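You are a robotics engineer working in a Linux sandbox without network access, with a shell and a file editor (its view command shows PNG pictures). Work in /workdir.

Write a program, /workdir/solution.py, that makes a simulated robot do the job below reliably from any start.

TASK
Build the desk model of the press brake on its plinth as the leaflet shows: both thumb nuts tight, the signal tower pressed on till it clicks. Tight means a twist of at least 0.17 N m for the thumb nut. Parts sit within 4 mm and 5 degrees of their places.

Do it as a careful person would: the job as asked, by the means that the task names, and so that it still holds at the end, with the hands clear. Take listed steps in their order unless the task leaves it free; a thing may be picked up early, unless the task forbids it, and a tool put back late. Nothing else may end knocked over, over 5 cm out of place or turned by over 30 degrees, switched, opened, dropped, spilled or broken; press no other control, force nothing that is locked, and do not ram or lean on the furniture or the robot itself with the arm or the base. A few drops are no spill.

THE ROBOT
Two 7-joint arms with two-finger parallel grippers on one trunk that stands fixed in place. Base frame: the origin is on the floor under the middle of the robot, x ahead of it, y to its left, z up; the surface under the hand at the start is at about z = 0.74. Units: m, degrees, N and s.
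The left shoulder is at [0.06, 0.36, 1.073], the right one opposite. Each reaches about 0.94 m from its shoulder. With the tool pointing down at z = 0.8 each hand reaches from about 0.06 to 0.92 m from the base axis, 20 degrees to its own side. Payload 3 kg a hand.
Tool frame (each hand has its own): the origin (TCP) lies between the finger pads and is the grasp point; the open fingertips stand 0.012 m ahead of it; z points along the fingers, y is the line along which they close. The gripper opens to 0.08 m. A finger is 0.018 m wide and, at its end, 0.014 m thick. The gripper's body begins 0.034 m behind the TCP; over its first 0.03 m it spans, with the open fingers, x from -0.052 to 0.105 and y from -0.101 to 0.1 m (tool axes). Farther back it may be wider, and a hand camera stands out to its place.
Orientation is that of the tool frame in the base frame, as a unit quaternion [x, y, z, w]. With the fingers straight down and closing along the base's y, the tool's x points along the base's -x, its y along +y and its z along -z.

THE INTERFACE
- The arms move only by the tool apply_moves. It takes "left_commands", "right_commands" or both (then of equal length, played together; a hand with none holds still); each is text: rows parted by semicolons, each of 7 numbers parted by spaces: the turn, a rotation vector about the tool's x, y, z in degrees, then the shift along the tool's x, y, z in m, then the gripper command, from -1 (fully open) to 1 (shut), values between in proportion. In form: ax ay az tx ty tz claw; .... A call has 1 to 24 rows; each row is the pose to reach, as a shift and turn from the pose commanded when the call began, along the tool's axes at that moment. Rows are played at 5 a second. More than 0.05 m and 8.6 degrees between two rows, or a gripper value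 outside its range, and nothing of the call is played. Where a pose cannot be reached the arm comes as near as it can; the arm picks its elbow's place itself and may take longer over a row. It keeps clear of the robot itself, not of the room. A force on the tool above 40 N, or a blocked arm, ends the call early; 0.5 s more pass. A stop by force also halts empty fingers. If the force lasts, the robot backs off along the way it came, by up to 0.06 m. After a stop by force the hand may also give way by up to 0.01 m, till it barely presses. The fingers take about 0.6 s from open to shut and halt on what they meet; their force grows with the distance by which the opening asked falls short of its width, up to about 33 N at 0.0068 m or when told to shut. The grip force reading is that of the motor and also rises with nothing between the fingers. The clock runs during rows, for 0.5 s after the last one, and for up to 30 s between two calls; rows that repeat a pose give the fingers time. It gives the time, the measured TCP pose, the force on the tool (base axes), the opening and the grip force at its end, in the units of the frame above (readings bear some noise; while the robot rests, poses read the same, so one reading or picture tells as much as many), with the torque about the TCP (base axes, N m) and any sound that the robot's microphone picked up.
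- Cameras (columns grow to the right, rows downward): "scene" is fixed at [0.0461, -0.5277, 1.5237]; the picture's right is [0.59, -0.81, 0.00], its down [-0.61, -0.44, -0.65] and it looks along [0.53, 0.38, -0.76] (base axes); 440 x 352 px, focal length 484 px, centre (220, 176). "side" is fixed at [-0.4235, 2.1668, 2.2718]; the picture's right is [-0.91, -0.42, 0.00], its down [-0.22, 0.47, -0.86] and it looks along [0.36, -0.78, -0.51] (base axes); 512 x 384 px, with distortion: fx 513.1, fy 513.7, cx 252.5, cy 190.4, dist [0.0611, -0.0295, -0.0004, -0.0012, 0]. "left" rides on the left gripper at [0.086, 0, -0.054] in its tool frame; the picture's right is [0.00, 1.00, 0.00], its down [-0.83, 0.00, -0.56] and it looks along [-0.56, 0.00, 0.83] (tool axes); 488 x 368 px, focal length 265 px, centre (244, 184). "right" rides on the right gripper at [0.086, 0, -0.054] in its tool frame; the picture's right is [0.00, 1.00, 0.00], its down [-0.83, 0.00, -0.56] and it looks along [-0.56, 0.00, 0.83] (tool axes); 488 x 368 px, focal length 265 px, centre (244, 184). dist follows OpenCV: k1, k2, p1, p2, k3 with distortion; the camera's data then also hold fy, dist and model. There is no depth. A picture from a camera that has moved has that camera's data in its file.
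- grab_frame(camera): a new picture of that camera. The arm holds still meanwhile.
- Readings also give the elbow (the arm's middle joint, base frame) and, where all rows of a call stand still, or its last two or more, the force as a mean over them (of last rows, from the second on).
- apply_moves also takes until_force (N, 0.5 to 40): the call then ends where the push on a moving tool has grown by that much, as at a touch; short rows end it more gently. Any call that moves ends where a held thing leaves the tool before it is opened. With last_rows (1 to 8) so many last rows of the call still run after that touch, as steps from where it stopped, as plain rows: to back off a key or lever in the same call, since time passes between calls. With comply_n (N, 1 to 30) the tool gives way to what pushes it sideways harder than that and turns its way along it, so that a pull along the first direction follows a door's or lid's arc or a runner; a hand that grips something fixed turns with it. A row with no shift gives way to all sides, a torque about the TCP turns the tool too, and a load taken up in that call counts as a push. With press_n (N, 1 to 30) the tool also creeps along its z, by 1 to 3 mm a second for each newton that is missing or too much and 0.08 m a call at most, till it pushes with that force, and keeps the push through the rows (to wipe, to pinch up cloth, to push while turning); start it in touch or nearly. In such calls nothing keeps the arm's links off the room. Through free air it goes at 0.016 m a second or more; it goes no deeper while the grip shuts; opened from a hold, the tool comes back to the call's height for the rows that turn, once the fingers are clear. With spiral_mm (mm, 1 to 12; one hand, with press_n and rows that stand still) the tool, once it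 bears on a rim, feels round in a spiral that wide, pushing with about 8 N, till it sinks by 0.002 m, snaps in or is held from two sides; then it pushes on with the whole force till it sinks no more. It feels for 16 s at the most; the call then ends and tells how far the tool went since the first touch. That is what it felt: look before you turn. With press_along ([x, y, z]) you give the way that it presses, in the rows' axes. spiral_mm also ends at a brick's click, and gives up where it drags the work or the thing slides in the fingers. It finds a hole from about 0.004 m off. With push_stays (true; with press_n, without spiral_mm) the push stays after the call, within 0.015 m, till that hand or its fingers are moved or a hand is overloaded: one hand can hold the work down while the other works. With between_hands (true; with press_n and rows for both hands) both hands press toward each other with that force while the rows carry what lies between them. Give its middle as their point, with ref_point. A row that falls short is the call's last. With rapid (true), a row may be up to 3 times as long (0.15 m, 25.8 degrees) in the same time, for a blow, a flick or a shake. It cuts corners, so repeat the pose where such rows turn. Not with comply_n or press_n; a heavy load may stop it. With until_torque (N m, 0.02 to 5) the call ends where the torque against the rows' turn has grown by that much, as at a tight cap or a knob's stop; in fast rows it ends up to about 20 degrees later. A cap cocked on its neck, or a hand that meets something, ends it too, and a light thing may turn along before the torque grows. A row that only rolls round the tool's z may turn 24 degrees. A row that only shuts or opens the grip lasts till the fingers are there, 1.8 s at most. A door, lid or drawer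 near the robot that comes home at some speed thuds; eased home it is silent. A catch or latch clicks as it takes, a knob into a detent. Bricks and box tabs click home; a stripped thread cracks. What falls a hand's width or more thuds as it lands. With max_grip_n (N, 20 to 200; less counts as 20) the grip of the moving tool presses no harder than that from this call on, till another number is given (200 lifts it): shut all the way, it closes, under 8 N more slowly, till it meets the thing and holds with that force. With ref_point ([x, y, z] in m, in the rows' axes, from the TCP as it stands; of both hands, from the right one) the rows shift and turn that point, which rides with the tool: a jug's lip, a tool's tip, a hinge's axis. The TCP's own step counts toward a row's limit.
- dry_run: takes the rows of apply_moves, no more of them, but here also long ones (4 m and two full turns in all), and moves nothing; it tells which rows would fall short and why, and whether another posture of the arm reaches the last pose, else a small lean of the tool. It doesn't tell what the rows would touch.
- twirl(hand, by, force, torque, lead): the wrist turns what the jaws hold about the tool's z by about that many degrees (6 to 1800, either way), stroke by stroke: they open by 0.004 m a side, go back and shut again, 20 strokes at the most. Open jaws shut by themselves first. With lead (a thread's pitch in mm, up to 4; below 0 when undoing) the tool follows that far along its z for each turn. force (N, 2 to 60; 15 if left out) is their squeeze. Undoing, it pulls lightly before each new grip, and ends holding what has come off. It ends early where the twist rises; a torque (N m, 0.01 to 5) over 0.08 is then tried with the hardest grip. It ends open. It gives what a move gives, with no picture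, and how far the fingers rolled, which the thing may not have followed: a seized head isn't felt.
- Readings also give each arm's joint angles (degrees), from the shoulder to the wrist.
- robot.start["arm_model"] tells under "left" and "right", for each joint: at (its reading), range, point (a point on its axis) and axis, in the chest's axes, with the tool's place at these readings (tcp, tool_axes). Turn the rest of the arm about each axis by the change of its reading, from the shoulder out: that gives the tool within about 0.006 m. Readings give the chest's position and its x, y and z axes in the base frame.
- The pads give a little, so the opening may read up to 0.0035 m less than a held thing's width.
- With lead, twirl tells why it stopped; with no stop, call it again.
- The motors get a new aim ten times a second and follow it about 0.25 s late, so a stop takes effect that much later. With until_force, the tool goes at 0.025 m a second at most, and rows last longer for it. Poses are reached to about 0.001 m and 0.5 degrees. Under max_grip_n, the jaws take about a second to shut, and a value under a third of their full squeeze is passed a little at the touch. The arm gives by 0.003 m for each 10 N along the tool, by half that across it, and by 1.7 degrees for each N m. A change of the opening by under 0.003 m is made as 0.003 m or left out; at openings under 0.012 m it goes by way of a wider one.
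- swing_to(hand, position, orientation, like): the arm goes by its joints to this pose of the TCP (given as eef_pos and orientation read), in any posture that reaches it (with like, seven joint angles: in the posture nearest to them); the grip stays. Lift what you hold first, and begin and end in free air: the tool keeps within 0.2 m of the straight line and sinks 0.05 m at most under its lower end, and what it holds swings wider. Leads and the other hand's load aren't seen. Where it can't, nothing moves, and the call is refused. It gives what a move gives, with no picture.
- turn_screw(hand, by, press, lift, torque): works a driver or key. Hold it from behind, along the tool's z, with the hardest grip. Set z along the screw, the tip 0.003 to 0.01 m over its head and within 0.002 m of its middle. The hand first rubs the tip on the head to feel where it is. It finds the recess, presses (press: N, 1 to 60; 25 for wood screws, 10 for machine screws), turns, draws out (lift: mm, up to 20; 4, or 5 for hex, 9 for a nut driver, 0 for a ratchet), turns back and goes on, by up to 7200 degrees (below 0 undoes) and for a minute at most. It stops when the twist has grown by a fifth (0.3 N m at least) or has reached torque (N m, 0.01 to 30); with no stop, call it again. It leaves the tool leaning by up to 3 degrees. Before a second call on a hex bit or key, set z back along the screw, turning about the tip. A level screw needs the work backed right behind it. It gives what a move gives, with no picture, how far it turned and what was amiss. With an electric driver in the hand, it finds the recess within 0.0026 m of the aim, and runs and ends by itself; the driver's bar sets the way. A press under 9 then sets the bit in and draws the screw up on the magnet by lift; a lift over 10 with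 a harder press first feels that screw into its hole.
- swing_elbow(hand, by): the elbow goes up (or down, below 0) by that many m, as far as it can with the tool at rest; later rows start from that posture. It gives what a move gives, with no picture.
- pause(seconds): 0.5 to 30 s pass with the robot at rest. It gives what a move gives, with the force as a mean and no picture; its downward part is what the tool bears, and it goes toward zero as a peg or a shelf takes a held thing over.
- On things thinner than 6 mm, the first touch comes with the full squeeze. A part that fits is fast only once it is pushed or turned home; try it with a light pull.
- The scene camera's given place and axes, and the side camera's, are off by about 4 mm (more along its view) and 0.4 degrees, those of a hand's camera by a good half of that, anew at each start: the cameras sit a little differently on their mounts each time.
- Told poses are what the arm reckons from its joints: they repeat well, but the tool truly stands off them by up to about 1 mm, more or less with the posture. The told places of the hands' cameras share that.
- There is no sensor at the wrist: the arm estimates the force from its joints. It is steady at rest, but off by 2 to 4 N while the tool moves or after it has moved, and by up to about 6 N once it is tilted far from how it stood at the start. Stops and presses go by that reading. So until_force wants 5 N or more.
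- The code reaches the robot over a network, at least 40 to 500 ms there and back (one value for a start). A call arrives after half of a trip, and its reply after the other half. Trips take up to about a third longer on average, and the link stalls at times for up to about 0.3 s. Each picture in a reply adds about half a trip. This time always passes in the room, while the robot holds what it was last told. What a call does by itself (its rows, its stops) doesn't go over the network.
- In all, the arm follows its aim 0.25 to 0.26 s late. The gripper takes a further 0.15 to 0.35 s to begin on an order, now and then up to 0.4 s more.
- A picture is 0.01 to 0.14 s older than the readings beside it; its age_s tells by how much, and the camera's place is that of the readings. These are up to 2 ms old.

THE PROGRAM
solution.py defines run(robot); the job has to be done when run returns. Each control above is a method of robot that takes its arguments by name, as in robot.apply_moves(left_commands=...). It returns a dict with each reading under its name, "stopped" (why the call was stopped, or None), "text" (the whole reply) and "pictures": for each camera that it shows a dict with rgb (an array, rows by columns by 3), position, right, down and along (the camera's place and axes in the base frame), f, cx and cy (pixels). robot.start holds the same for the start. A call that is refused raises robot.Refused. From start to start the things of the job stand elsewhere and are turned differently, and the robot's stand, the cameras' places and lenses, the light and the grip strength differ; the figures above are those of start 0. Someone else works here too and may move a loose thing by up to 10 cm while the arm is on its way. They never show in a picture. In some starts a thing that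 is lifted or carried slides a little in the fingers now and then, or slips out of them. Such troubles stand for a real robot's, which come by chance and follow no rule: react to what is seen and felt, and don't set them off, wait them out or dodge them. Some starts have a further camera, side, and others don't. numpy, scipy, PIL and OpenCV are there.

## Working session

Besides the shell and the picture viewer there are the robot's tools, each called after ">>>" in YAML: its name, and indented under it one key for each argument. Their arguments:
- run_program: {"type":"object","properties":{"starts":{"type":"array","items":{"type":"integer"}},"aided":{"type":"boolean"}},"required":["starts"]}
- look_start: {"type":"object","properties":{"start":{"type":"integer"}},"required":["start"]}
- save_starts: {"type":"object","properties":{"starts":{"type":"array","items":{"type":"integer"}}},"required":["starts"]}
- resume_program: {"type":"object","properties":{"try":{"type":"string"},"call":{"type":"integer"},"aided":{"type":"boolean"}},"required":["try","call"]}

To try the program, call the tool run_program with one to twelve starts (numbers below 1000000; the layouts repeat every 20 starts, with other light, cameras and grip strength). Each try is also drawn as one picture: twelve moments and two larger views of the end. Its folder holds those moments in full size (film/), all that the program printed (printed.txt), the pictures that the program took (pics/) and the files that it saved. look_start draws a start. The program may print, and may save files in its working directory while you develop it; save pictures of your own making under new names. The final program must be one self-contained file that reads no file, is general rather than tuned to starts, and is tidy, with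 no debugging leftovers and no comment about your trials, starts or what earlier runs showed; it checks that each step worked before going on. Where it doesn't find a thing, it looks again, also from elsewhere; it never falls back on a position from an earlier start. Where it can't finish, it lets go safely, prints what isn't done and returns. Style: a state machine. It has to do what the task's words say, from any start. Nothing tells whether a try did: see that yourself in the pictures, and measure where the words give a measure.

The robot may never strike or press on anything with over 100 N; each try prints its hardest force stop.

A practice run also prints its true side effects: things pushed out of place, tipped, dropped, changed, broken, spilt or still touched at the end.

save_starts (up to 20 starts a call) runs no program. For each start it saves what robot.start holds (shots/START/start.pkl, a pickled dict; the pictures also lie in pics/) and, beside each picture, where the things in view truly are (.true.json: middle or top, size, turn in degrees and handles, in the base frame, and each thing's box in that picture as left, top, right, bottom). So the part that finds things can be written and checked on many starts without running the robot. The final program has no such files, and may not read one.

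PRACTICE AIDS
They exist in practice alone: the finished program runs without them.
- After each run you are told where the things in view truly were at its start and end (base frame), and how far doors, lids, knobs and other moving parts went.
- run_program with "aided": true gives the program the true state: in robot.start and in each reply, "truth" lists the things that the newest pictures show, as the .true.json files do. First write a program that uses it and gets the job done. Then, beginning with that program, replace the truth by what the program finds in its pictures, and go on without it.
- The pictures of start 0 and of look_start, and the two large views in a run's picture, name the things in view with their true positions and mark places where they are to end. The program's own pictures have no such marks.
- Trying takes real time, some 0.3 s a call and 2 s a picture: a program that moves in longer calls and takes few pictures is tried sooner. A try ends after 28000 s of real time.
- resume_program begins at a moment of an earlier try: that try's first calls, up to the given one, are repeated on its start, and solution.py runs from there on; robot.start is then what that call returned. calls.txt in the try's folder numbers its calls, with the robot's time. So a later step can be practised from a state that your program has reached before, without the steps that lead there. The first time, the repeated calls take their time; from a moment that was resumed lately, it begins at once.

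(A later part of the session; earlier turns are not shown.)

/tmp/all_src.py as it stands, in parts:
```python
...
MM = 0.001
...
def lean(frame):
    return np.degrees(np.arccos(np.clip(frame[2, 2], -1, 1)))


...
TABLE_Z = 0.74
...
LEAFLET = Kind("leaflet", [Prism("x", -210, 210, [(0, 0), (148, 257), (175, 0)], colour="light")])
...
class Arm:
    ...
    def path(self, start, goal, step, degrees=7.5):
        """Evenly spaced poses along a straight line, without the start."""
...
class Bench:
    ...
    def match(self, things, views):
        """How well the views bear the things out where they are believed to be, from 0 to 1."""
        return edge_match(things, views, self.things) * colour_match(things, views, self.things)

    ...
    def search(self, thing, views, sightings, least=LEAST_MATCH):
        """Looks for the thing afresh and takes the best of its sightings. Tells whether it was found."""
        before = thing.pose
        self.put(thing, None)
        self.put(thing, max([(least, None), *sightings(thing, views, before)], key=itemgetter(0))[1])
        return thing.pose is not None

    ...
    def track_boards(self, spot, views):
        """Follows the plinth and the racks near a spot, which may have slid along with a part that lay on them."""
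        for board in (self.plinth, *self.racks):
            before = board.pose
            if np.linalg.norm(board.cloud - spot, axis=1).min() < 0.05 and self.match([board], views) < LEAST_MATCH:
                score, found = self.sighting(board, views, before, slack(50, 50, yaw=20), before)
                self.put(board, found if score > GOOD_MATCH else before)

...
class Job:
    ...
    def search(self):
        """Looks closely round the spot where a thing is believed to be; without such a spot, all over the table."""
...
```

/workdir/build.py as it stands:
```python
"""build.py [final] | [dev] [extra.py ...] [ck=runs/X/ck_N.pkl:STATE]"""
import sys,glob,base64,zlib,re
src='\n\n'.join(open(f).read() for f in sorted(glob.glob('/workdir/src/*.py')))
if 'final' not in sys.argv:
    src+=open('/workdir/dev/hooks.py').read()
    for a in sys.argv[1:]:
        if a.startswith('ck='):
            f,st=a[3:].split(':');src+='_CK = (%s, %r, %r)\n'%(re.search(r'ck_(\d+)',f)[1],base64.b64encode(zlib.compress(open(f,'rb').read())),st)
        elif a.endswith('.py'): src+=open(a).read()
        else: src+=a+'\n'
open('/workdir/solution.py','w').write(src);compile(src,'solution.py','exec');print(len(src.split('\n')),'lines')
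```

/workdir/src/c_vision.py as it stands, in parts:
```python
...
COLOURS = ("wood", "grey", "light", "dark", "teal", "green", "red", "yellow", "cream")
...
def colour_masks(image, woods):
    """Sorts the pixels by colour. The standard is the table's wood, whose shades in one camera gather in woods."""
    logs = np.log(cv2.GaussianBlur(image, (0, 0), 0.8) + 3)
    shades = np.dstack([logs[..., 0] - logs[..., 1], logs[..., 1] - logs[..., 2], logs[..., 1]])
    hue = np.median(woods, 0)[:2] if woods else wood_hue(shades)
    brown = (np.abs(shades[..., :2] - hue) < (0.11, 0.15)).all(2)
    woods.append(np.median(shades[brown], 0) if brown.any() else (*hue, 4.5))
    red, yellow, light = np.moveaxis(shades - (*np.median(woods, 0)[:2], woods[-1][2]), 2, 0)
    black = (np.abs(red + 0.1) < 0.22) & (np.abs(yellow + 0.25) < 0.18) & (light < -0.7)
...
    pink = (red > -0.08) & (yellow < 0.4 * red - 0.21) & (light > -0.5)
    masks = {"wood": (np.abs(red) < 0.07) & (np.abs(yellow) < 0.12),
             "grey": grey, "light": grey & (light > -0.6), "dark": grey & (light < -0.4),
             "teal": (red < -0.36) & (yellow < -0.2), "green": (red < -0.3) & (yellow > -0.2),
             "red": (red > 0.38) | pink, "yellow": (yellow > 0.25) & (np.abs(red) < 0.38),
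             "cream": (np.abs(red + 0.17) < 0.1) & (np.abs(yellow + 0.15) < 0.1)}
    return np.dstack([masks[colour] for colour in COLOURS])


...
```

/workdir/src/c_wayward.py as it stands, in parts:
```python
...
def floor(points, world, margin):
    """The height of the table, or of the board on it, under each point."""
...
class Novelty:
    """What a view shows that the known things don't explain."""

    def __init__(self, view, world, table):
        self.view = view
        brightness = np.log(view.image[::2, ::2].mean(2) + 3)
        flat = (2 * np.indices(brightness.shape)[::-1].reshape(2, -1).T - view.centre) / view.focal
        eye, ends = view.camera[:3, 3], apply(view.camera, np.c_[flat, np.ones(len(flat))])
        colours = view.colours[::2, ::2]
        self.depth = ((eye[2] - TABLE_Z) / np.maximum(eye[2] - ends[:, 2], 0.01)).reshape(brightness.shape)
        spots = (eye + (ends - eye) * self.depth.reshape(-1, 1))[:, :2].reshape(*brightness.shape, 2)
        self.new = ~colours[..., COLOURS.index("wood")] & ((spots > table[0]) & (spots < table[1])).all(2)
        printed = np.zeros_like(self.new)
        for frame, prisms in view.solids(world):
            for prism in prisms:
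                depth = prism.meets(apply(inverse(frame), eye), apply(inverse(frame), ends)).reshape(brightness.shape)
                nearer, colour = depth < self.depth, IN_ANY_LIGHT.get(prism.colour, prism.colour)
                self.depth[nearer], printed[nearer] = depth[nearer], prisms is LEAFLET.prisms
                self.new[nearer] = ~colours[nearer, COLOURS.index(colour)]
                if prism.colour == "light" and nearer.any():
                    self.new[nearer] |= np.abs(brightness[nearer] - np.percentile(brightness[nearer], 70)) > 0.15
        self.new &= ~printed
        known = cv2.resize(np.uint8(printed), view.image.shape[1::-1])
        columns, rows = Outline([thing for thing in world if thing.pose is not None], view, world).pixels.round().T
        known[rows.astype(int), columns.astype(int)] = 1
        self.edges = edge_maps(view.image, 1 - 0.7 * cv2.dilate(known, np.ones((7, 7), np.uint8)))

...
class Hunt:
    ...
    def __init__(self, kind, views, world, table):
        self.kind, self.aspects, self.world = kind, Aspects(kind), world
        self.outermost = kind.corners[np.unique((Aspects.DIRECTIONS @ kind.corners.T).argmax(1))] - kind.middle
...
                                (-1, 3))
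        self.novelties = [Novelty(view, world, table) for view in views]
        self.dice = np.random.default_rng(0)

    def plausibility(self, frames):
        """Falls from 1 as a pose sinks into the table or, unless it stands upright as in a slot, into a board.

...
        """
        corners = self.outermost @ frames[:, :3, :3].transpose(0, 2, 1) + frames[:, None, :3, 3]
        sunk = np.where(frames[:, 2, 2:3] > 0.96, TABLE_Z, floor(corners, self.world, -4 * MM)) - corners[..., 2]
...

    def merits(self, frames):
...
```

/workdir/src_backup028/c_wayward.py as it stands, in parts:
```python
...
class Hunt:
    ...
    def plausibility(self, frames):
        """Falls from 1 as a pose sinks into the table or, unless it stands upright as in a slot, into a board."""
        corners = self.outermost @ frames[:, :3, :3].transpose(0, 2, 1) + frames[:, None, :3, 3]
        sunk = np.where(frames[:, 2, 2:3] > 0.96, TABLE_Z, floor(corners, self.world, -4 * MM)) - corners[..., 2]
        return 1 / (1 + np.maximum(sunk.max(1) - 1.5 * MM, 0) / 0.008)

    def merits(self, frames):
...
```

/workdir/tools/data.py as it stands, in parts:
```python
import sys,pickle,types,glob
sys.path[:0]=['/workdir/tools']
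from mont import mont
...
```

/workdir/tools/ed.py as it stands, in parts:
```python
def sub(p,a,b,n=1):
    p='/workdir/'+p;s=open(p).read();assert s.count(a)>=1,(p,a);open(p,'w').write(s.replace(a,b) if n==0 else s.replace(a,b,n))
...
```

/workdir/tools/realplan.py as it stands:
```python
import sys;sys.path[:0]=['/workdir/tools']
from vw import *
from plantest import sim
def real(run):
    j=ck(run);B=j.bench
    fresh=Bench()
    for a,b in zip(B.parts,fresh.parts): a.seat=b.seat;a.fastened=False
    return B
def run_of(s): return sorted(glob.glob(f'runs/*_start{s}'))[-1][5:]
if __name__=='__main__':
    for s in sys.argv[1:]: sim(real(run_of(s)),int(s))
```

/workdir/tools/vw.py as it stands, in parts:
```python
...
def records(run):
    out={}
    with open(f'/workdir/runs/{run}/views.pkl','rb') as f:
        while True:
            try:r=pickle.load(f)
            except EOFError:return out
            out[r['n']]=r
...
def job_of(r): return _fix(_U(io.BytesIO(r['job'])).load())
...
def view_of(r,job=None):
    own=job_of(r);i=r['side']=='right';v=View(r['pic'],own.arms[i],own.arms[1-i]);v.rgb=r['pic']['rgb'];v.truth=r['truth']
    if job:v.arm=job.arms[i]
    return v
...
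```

View /workdir/view/v.png

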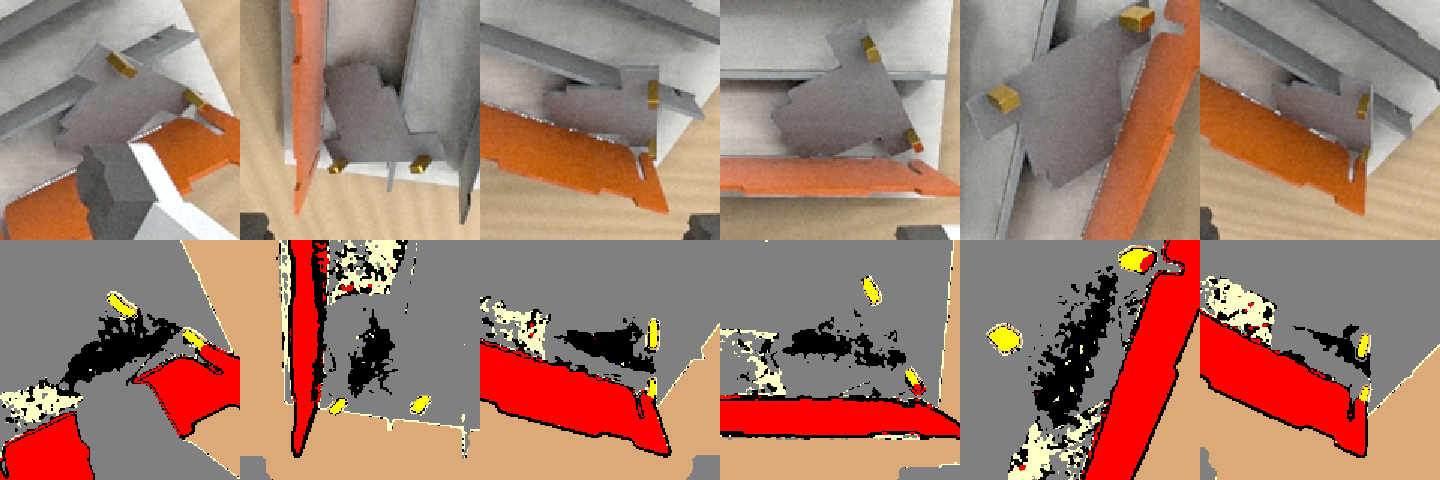

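```bash
cd /workdir && python - <<'E'
import sys;sys.path[:0]=['/workdir/tools']
from ed import *
sub('src/c_vision.py','''    grey = (np.abs(red + 0.22) < 0.1) & (np.abs(yellow + 0.31) < 0.12) | black
''','''    tinged = (np.abs(red + 0.05) < 0.1) & (np.abs(yellow + 0.29) < 0.08) & (light < -0.35)
    grey = (np.abs(red + 0.22) < 0.1) & (np.abs(yellow + 0.31) < 0.12) | black | tinged
''')
sub('src/c_wayward.py','''        """Falls from 1 as a pose sinks into the table or, unless it stands upright as in a slot, into a board."""
        corners = self.outermost @ frames[:, :3, :3].transpose(0, 2, 1) + frames[:, None, :3, 3]
        sunk = np.where(frames[:, 2, 2:3] > 0.96, TABLE_Z, floor(corners, self.world, -4 * MM)) - corners[..., 2]
        return 1 / (1 + np.maximum(sunk.max(1) - 1.5 * MM, 0) / 0.008)
''','''        """Falls from 1 as a pose sinks into the table or, unless it stands upright as in a slot, into a board.

        It is 0 in the place of the part's twin.
        """
        corners = self.outermost @ frames[:, :3, :3].transpose(0, 2, 1) + frames[:, None, :3, 3]
        sunk = np.where(frames[:, 2, 2:3] > 0.96, TABLE_Z, floor(corners, self.world, -4 * MM)) - corners[..., 2]
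        apart = (np.linalg.norm(frames[:, None, :3, 3] - self.twins, axis=2) > 0.5 * np.median(self.kind.extent)).all(1)
        return apart / (1 + np.maximum(sunk.max(1) - 1.5 * MM, 0) / 0.008)
''')
sub('src/c_wayward.py','''        self.novelties = [Novelty''','''        self.twins = np.reshape([thing.middle for thing in world if thing.kind is kind and thing.pose is not None],
                                (-1, 3))
        self.novelties = [Novelty''')
E
cat > tools/onehunt.py <<'E'
"""onehunt.py RUN first:count ..."""
import sys,time;sys.path[:0]=['/workdir/tools']
from vw import *
cv2.setNumThreads(1)
R=records(sys.argv[1])
for a in sys.argv[2:]:
    f,c=map(int,a.split(':'));ns=list(range(f,f+c));j=job_of(R[ns[-1]]);B=j.bench;p=j.sought
    vs=[view_of(R[n]) for n in ns]
    if c==4: B.track_boards(p.middle,vs)
    ok=B.search(p,vs,B.astray,0.05);o=''
    if ok:
        T=[u for v in vs for u in v.truth or [] if u['name'].endswith(p.kind.name)]
        u=min(T,key=lambda u:np.linalg.norm(u['centre']-p.middle));d=np.linalg.norm(u['centre']-p.middle)*1e3
        o='%s d %.0f tilt %.0f/%s m %.2f'%(p.middle,d,lean(p.pose),u['tilt'],B.match([p],vs))
    print(a,o or 'none',flush=True)
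E
cat tools/data.py | head -20
(OMP_NUM_THREADS=1 python tools/onehunt.py 028_start261 20:4 24:8 32:4 36:8 44:4 48:8 56:4 > /tmp/a.txt &  OMP_NUM_THREADS=1 python tools/onehunt.py 028_start271 98:4 102:4; wait; cat /tmp/a.txt)
```

```text
import sys,pickle,types,glob
sys.path[:0]=['/workdir/tools']
from mont import mont
_src=''.join(open(f).read()+'\n\n' for f in sorted(glob.glob('/workdir/src/*.py')))
open('/tmp/all_src.py','w').write(_src)
exec(compile(_src,'/tmp/all_src.py','exec'))
np.set_printoptions(precision=2,suppress=True,linewidth=170)
class FakeArm:
    def __init__(s,side): s.side=side;s.bias=np.zeros(3);s.mount=np.eye(4);s.woods=[]
    def read(s,n): return s.opening
    pose=property(lambda s:pose(s.bias)@s.told)
FAR=FakeArm('x');FAR.told=shift(0,0,-3);FAR.opening=.08
def views_of(f):
    arms={k:FakeArm(k) for k in('left','right')};V=[]
    for p in pickle.load(open(f,'rb')):
        a=arms[p['side']];a.told=p['tool'];a.opening=p['opening'];v=View(p,a,FAR);v.tag=p['tag'];v.truth=p['truth'];v.rgb=p['rgb'];V.append(v)
    return V,arms
NAMES={'model plinth':PLINTH,'model bed':BED,'model die':DIE,'model back gauge':GAUGE,'side frame':FRAME,'tie bar':TIE_BAR,'model ram':RAM,'drive housing':HOUSING,'top cover':COVER,'fence post':POST,'fence panel':PANEL,'thumb nut':NUT}
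def true_things(T):
    out=[]
98:4 [0.42 0.01 0.75] d 13 tilt 77/0 m 0.40
102:4 [0.42 0.02 0.76] d 11 tilt 160/0 m 0.38
20:4 [0.62 0.17 0.77] d 32 tilt 94/76 m 0.26
24:8 [0.64 0.18 0.78] d 0 tilt 76/76 m 0.66
32:4 [0.65 0.18 0.78] d 0 tilt 76/76 m 0.68
36:8 [0.65 0.18 0.78] d 0 tilt 77/76 m 0.64
44:4 [0.64 0.18 0.77] d 5 tilt 84/76 m 0.37
48:8 [0.65 0.18 0.78] d 0 tilt 76/76 m 0.64
56:4 [0.65 0.18 0.78] d 1 tilt 76/76 m 0.67
```

```bash
cd /workdir && cp src_backup028/c_wayward.py src/c_wayward.py && python - <<'E'
import sys;sys.path[:0]=['/workdir/tools']
from ed import *
p='src/c_wayward.py'
sub(p,'''    """What a view shows that the known things don't explain."""

    def __init__(self, view, world, table):''','''    """What a view shows that the known things don't explain. Known ones of the kind that is sought are blanked out."""

    def __init__(self, view, kind, world, table):''')
sub(p,'''        printed = np.zeros_like(self.new)
''','''        printed, twin = np.zeros((2, *brightness.shape), bool)
''')
sub(p,'''                self.depth[nearer], printed[nearer] = depth[nearer], prisms is LEAFLET.prisms
                self.new[nearer] = ~colours[nearer, COLOURS.index(colour)]
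''','''                self.depth[nearer], self.new[nearer] = depth[nearer], ~colours[nearer, COLOURS.index(colour)]
                printed[nearer], twin[nearer] = prisms is LEAFLET.prisms, prisms is kind.prisms
''')
sub(p,'''        self.new &= ~printed
''','''        self.new &= ~printed
        self.depth[cv2.dilate(np.uint8(twin), np.ones((5, 5), np.uint8)) > 0] = 0
''')
sub(p,'Novelty(view, world, table) for','Novelty(view, kind, world, table) for')
E
(OMP_NUM_THREADS=1 python tools/onehunt.py 028_start261 24:8 32:4 > /tmp/a.txt &  OMP_NUM_THREADS=1 python tools/onehunt.py 028_start271 98:4 102:4; wait; cat /tmp/a.txt)
```

```text
98:4 [0.36 0.05 0.77] d 79 tilt 142/0 m 0.17
102:4 [ 0.41 -0.18  0.81] d 159 tilt 145/180 m 0.27
24:8 [0.64 0.18 0.78] d 0 tilt 76/76 m 0.66
32:4 [0.65 0.18 0.78] d 0 tilt 76/76 m 0.68
```

```bash
cd /workdir && python tools/vw.py 028_start271 98 99 100 101; (OMP_NUM_THREADS=1 timeout 560 python tools/realhunt.py 0 2 > /tmp/rh0.txt 2>&1 &  OMP_NUM_THREADS=1 timeout 560 python tools/realhunt.py 1 2 > /tmp/rh1.txt 2>&1; wait); cat /tmp/rh0.txt /tmp/rh1.txt | wc -l; grep -h "BAD\|NOTFOUND\|MOVED\|Error" /tmp/rh0.txt /tmp/rh1.txt
```

```text
136
028 277 70 housing  d 1 tilt 0/0 m 0.64 old 0 MOVED 0
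028 271 30 die  d 1 tilt 171/180 m 0.63 over False old 0 0.59 MOVED 0
028 271 34 die  d 1 tilt 172/180 m 0.58 over False old 3 MOVED 0
028 271 69 housing  d 1 tilt 0/0 m 0.61 old 0 MOVED 0
028 271 84 cover  d 1 tilt 0/0 m 0.83 old 0 MOVED 0
028 271 88 cover  d 1 tilt 0/0 m 0.82 old 0 MOVED 0
028 271 98 nut NOTFOUND MOVED 0
028 271 102 nut NOTFOUND MOVED 0
028 269 48 ram  d 0 tilt 2/2 m 0.67 old 0 0.64 MOVED 0
028 269 58 bar  d 1 tilt 90/90 m 0.77 old 0 0.63 MOVED 0
028 269 62 bar  d 1 tilt 90/90 m 0.79 old 0 0.63 MOVED 0
028 269 84 cover  d 1 tilt 0/0 m 0.84 old 0 MOVED 0
028 269 115 tower  m 0.63 0.56 MOVED 0
028 266 33 die  d 0 tilt 0/0 m 0.57 over False old 0 0.63 MOVED 0
028 266 63 housing  d 1 tilt 0/0 m 0.55 old 0 0.61 MOVED 0
028 266 86 nut  d 1 tilt 0/0 m 0.67 old 0 MOVED 0
028 261 20 gauge NOTFOUND 0.57 MOVED 0
028 261 32 gauge  d 0 tilt 76/76 m 0.68 0.63 MOVED 0
028 261 44 gauge  d 5 tilt 84/76 m 0.37 0.55 MOVED 0
028 261 56 gauge  d 1 tilt 76/76 m 0.67 0.61 MOVED 0
028 261 68 gauge  d 0 tilt 76/76 m 0.69 0.63 MOVED 0
028 261 80 gauge  d 0 tilt 76/76 m 0.69 0.52 MOVED 0
028 261 92 gauge  d 0 tilt 76/76 m 0.70 0.59 MOVED 0
028 235 30 nut  d 1 tilt 0/0 m 0.58 old 0 MOVED 0
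028 235 34 nut  d 1 tilt 0/0 m 0.70 old 0 0.67 MOVED 0
023 219 88 post  d 2 tilt 0/0 m 0.77 old 1 0.8 MOVED 0
022 195 78 nut  d 1 tilt 0/0 m 0.71 old 1 MOVED 0
022 195 82 nut  d 1 tilt 0/0 m 0.72 old 0 MOVED 0
022 192 20 gauge  d 1 tilt 96/96 m 0.81 old 0 0.64 MOVED 0
022 192 24 gauge  d 1 tilt 96/96 m 0.79 old 0 0.62 MOVED 0
022 192 91 nut  d 1 tilt 178/180 m 0.72 old 0 MOVED 0
022 183 94 nut  d 1 tilt 0/0 m 0.73 old 0 MOVED 0
022 183 98 nut  d 1 tilt 0/0 m 0.73 MOVED 0
021 178 30 post  d 0 tilt 91/90 m 0.74 old 2 0.73 MOVED 0
021 178 34 post  d 1 tilt 90/90 m 0.72 old 1 MOVED 0
021 178 59 panel  d 1 tilt 83/84 m 0.77 old 0 0.74 MOVED 0
021 176 30 post  d 1 tilt 90/90 m 0.88 old 1 0.75 MOVED 0
021 176 47 panel  d 1 tilt 90/90 m 0.85 old 1 0.56 0.79 MOVED 0
021 171 40 ram  d 1 tilt 2/2 m 0.67 old 0 0.6 MOVED 0
021 171 51 bar  d 1 tilt 0/0 m 0.73 old 0 0.47 MOVED 0
021 171 61 post  d 1 tilt 108/108 m 0.87 old 1 0.77 MOVED 0
021 171 65 post  d 1 tilt 108/108 m 0.86 old 1 0.74 MOVED 0
021 169 20 frame  d 0 tilt 89/89 m 0.89 old 0 MOVED 0
021 169 24 frame  d 1 tilt 89/89 m 0.89 old 0 0.85 MOVED 0
021 164 20 frame  d 2 tilt 58/57 m 0.46 old 2 MOVED 0
021 164 24 frame  d 1 tilt 59/57 m 0.37 old 3 MOVED 0
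021 164 36 frame  d 1 tilt 91/91 m 0.79 old 0 MOVED 0
021 164 40 frame  d 1 tilt 91/91 m 0.80 old 0 0.76 0.69 MOVED 0
021 164 52 post  d 2 tilt 59/60 m 0.73 old 1 0.61 MOVED 0
021 164 64 post  d 1 tilt 91/89 m 0.76 old 1 0.71 MOVED 0
021 164 68 post  d 1 tilt 90/89 m 0.74 old 1 0.65 0.71 MOVED 0
021 164 80 panel  d 1 tilt 84/84 m 0.80 0.72 MOVED 0
021 161 20 gauge  d 1 tilt 89/90 m 0.71 old 0 0.56 MOVED 0
021 161 24 gauge  d 1 tilt 89/90 m 0.72 old 0 0.62 MOVED 0
021 161 36 bed  d 1 tilt 60/61 m 0.78 old 0 0.52 MOVED 0
021 161 41 bed  d 1 tilt 90/90 m 0.89 old 0 0.42 MOVED 0
021 161 53 frame  d 0 tilt 89/89 m 0.90 old 0 MOVED 0
021 161 57 frame  d 0 tilt 89/89 m 0.91 old 0 MOVED 0
021 161 62 frame  d 1 tilt 89/89 m 0.91 old 0 MOVED 0
028 273 33 die  d 1 tilt 0/0 m 0.72 over False old 0 0.72 MOVED 0
028 273 106 tower  m 0.63 old 1 MOVED 0
028 270 30 die  d 1 tilt 0/0 m 0.68 over False old 0 MOVED 0
028 270 60 housing  d 1 tilt 0/0 m 0.61 old 0 MOVED 0
028 270 100 tower  m 0.68 old 0 MOVED 0
028 268 35 housing  d 1 tilt 71/74 m 0.56 old 0 MOVED 0
028 268 40 die  d 1 tilt 0/0 m 0.68 over False old 0 MOVED 0
028 268 60 ram  d 1 tilt 2/2 m 0.70 old 0 0.71 MOVED 0
028 268 89 cover  d 1 tilt 0/0 m 0.81 old 0 MOVED 0
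028 268 94 cover  d 2 tilt 0/0 m 0.79 old 0 MOVED 0
028 268 98 cover  d 1 tilt 0/0 m 0.81 old 0 MOVED 0
028 262 33 die  d 0 tilt 0/0 m 0.58 over False old 0 MOVED 0
028 262 53 ram  d 1 tilt 2/2 m 0.64 old 0 0.65 MOVED 0
028 262 83 nut  d 0 tilt 0/0 m 0.73 old 0 0.5 MOVED 0
028 262 87 nut  d 0 tilt 0/0 m 0.72 old 0 MOVED 0
028 260 65 housing  d 2 tilt 89/90 m 0.74 old 0 MOVED 0
028 260 69 housing  d 2 tilt 89/90 m 0.54 old 0 0.55 0.73 MOVED 0
028 260 111 tower  m 0.68 0.68 0.57 MOVED 0
028 224 68 cover  d 1 tilt 0/0 m 0.83 old 0 MOVED 0
023 207 123 tower  m 0.65 old 1 MOVED 0
022 189 107 post  d 2 tilt 155/23 m 0.68 old 108 0.77 MOVED 0
022 189 112 post  d 4 tilt 22/23 m 0.64 old 2 0.8 MOVED 0
022 189 117 post  d 3 tilt 24/23 m 0.71 old 2 MOVED 0
022 189 122 post  d 3 tilt 24/23 m 0.72 old 2 0.78 MOVED 0
022 189 137 panel  d 0 tilt 100/100 m 0.77 old 1 0.8 MOVED 0
022 189 141 panel  d 1 tilt 101/100 m 0.82 old 0 0.79 MOVED 0
022 185 36 die  d 1 tilt 90/90 m 0.76 over False old 0 0.63 MOVED 0
022 185 40 die  d 0 tilt 90/90 m 0.72 over False old 0 0.62 MOVED 0
022 185 45 die  d 1 tilt 87/90 m 0.78 over True old 0 0.61 MOVED 0
022 185 49 die  d 1 tilt 89/90 m 0.74 over True old 0 0.62 MOVED 0
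022 185 78 bar  d 1 tilt 26/26 m 0.77 old 1 0.62 MOVED 0
022 185 98 cover  d 1 tilt 0/0 m 0.84 old 0 MOVED 0
022 185 118 post  d 1 tilt 107/106 m 0.88 old 1 0.78 MOVED 0
022 185 122 post  d 1 tilt 107/106 m 0.89 old 1 0.79 MOVED 0
022 180 63 housing  d 1 tilt 90/90 m 0.63 old 2 0.66 MOVED 0
022 180 67 housing  d 1 tilt 89/90 m 0.70 old 1 MOVED 0
022 180 99 post  d 0 tilt 101/100 m 0.89 old 1 0.78 MOVED 0
022 180 103 post  d 1 tilt 100/100 m 0.86 old 1 0.77 MOVED 0
021 177 30 post  d 2 tilt 90/90 m 0.88 old 1 MOVED 0
021 177 34 post  d 1 tilt 90/90 m 0.84 old 1 MOVED 0
021 177 51 panel  d 1 tilt 100/100 m 0.79 old 1 0.73 MOVED 0
021 173 40 ram  d 0 tilt 89/89 m 0.85 old 0 0.51 MOVED 0
021 173 53 bar  d 1 tilt 92/92 m 0.82 old 0 0.61 MOVED 0
021 173 65 post  d 1 tilt 0/0 m 0.74 old 1 0.72 MOVED 0
021 170 40 ram  d 1 tilt 62/63 m 0.80 old 0 0.43 MOVED 0
021 170 44 ram  d 1 tilt 63/63 m 0.77 old 0 0.51 MOVED 0
021 170 57 bar  d 1 tilt 133/133 m 0.74 old 0 0.65 MOVED 0
021 170 62 bar  d 1 tilt 77/77 m 0.78 old 0 0.65 MOVED 0
021 170 66 bar  d 1 tilt 78/77 m 0.82 old 0 0.67 0.49 MOVED 0
021 170 78 post  d 1 tilt 90/90 m 0.83 old 2 0.73 MOVED 0
021 170 82 post  d 1 tilt 90/90 m 0.83 0.73 MOVED 0
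021 166 20 frame  d 1 tilt 77/77 m 0.86 old 1 MOVED 0
021 166 24 frame  d 1 tilt 77/77 m 0.83 old 0 0.82 MOVED 0
021 166 29 frame  d 2 tilt 89/89 m 0.87 old 0 0.63 MOVED 0
021 162 20 gauge  d 0 tilt 77/77 m 0.69 old 0 0.69 MOVED 0
021 162 24 gauge  d 1 tilt 77/77 m 0.69 old 0 MOVED 0
021 162 36 bed  d 1 tilt 0/0 m 0.68 old 0 0.59 MOVED 0
021 162 47 frame  d 0 tilt 11/11 m 0.60 old 0 MOVED 0
021 162 52 frame  d 1 tilt 9/10 m 0.45 old 1 MOVED 0
021 162 62 frame  d 1 tilt 89/89 m 0.84 old 0 MOVED 0
021 162 66 frame  d 1 tilt 89/89 m 0.85 old 0 0.81 MOVED 0
021 160 20 gauge  d 1 tilt 90/90 m 0.73 old 1 0.57 MOVED 0
021 160 24 gauge  d 1 tilt 90/90 m 0.72 old 0 0.56 MOVED 0
021 160 36 bed  d 1 tilt 90/90 m 0.88 old 0 0.43 MOVED 0
021 160 40 bed  d 1 tilt 90/90 m 0.88 old 0 0.46 MOVED 0
021 160 45 bed  d 1 tilt 89/90 m 0.90 old 0 0.38 MOVED 0
021 160 57 frame  d 1 tilt 88/88 m 0.85 old 0 MOVED 0
021 160 61 frame  d 1 tilt 88/88 m 0.87 old 0 0.84 MOVED 0
021 160 66 frame  d 1 tilt 90/90 m 0.83 old 0 0.73 MOVED 0
021 160 70 frame  d 1 tilt 90/90 m 0.77 old 0 0.77 MOVED 0
021 160 75 frame  d 1 tilt 90/90 m 0.79 old 0 0.65 MOVED 0
```

View /workdir/view/v.png

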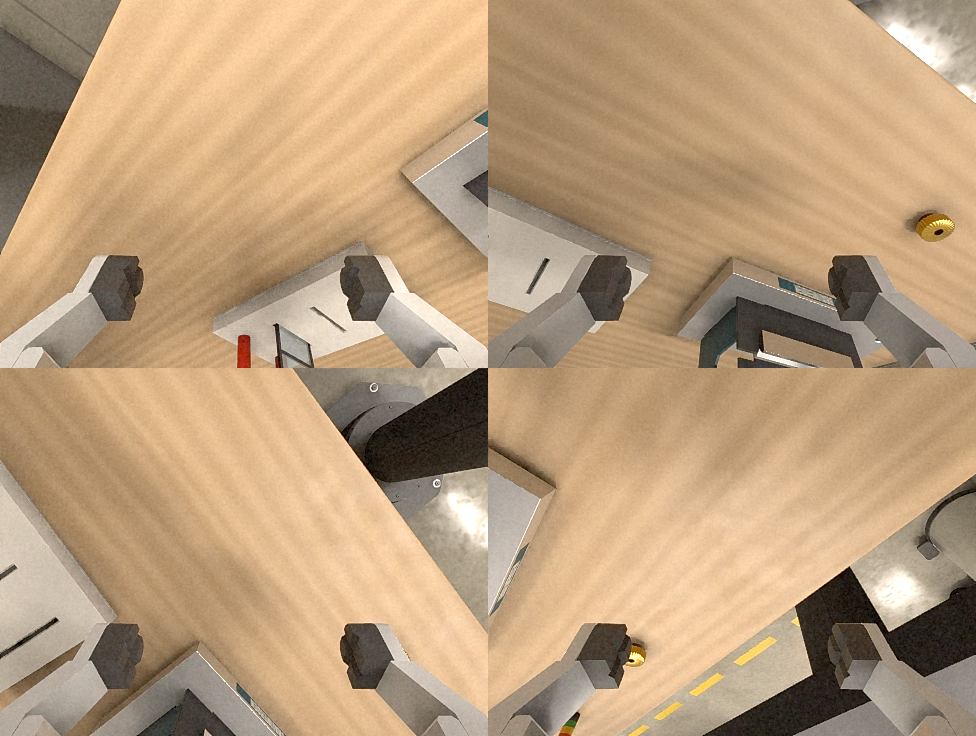

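```bash
cd /workdir && cat tools/surv.py && rm -rf src_backup029 && cp -r src src_backup029 && python build.py final && md5sum solution.py && wc -l solution.py && awk 'length>120' solution.py | wc -l && grep -n "open(\|pickle\|truth\|print(" solution.py; python -m pyflakes solution.py 2>&1 | head
```

```text
exec(open('/workdir/tools/data.py').read())
import json,time
cv2.setNumThreads(1)
def load(run,n,seed):
    arms={k:FakeArm(k) for k in('left','right')};V=[];rng=np.random.default_rng(seed)
    P={k:(np.exp(rng.normal(0,.05,3)+rng.uniform(-.35,.3)),rng.uniform(0,3),rng.uniform(.01,.8)) for k in arms}
    fs=sorted([f for f in glob.glob(f'/workdir/runs/{run}/pics/*.json') if not f.split('/')[-1].startswith('000') and 'true' not in f],key=lambda f:int(f.split('/')[-1].split('_')[0]))
    for f in fs[:n]:
        p=json.load(open(f));im=cv2.imread(f[:-5]+'.png')[...,::-1].copy();side=f[:-5].split('_')[-1]
        if seed:
            g,nz,bl=P[side];im=np.clip(cv2.GaussianBlur(im*g,(0,0),bl)+rng.normal(0,nz,im.shape),0,255).astype(np.uint8)
        p['rgb']=im
        a=arms[side];ax=np.array([p['right'],p['down'],p['along']]).T
        a.told=pose(p['position'],Rotation.from_matrix(ax).as_matrix())@inverse(LENS);a.opening=.08
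        v=View(p,a,FAR);v.rgb=p['rgb'];V.append(v)
    return V,arms
def truth(st):
    T={}
    for f in glob.glob(f'/workdir/shots/{st%20}/pics/*.true.json'):
        for t in json.load(open(f))['things']: T[t['name'],tuple(t['centre'])]=t
    return true_things(T.values())
def right(b,t,p,T):
    if t.kind in(LEAFLET,TOWER): return None
    if t in b.racks: q=b.group(t)[1];k=q.kind;p=p@q.berth
    else: k=t.kind
    return any(u.kind is k and np.linalg.norm(u.middle-apply(p,k.middle))<.008 and abs(wrap(heading(p)-heading(u.pose),k.symmetry or .01))<8 for u in T)
def survey(run,seed=0):
    V,arms=load(run,18,seed);T=truth(int(run.split('start')[1]));out=[]
    b=Bench();views=V[:8];b.table=Chart(views,[]).table()
    def find(t):
        S=list(b.standing(t,views,None));s,p=max(S,key=itemgetter(0));ok=[right(b,t,q,T) for _,q in S]
        if ok[0] is None: ok=[gap(p,q)[0]<(.03 if t.kind is LEAFLET else .008) for _,q in S]
        good=max([x for (x,_),o in zip(S,ok) if o],default=0);bad=max([x for (x,_),o in zip(S,ok) if not o],default=0)
        out.append('%s%s %d:%.0f/%.0f'%('!!' if good<=max(bad,LEAST_MATCH) else '?' if good<bad*1.15 else '',t.kind.name.split()[-1][:5],sum(ok),good*100,bad*100));b.put(t,p if s>LEAST_MATCH else None)
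    for t in [b.plinth,*b.racks,b.leaflet]: find(t)
    out.append('cal' if calibrate(list(arms.values()),b.plinth,V,b.things) else '!!CAL')
    for r in b.racks: align(b.group(r),views,b.things,slack(6,6,yaw=2))
    for t in b.parts:
        if t.pose is None: find(t)
    print(run,*out,flush=True);return b,V
if __name__=='__main__':
    runs=[d.split('/')[-1] for d in sorted(glob.glob('/workdir/runs/02[1-9]*')+glob.glob('/workdir/runs/019*'),reverse=True)]
    for r in eval('runs[%s]'%sys.argv[1]): survey(r,int(sys.argv[2])*int(r.split('start')[1]))
2143 lines
65f02c8158104847eb44cc8060200c17  solution.py
2142 solution.py
0
1736:                print(f"The robot refused a move: {refusal}")
1739:        print("Not done: " + ", ".join(undone) if undone else "The model is built.")
python3.13: No module named pyflakes
```

```bash
cd /workdir && OMP_NUM_THREADS=1 SOL=/workdir/solution.py timeout 560 python tools/sim.py 161 2>&1 | tail -8 | cut -c1-300
```

```text
The model is built.
161 unfitted: [] clock 948 cpu 93
```

```bash
cd /workdir && (OMP_NUM_THREADS=1 timeout 540 python tools/surv.py 0:40:2 0 > /tmp/s0.txt 2>&1 &  OMP_NUM_THREADS=1 timeout 540 python tools/surv.py 1:40:2 0 > /tmp/s1.txt 2>&1; wait); cat /tmp/s0.txt /tmp/s1.txt | wc -l; grep -h '!!\|?\|Error' /tmp/s0.txt /tmp/s1.txt | cut -c1-260; head -2 /tmp/s0.txt
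```

```text
29
028_start277 plint 3:53/33 plate 3:63/38 frame 1:45/24 leafl 3:61/0 cal die 1:64/38 housi 3:54/37 housi 1:52/36 cover 3:78/0 nut 2:78/16 nut 1:77/16 tower 1:55/18
028_start271 plint 3:64/38 plate 3:65/45 frame 1:58/26 leafl 3:58/0 cal die 2:77/33 housi 3:60/36 housi 1:57/36 cover 3:82/0 nut 2:79/8 nut 1:75/8 tower 1:54/0
```

```bash
cd /workdir && cp solution.py solution_029.py && md5sum solution.py
```

```text
65f02c8158104847eb44cc8060200c17  solution.py
```

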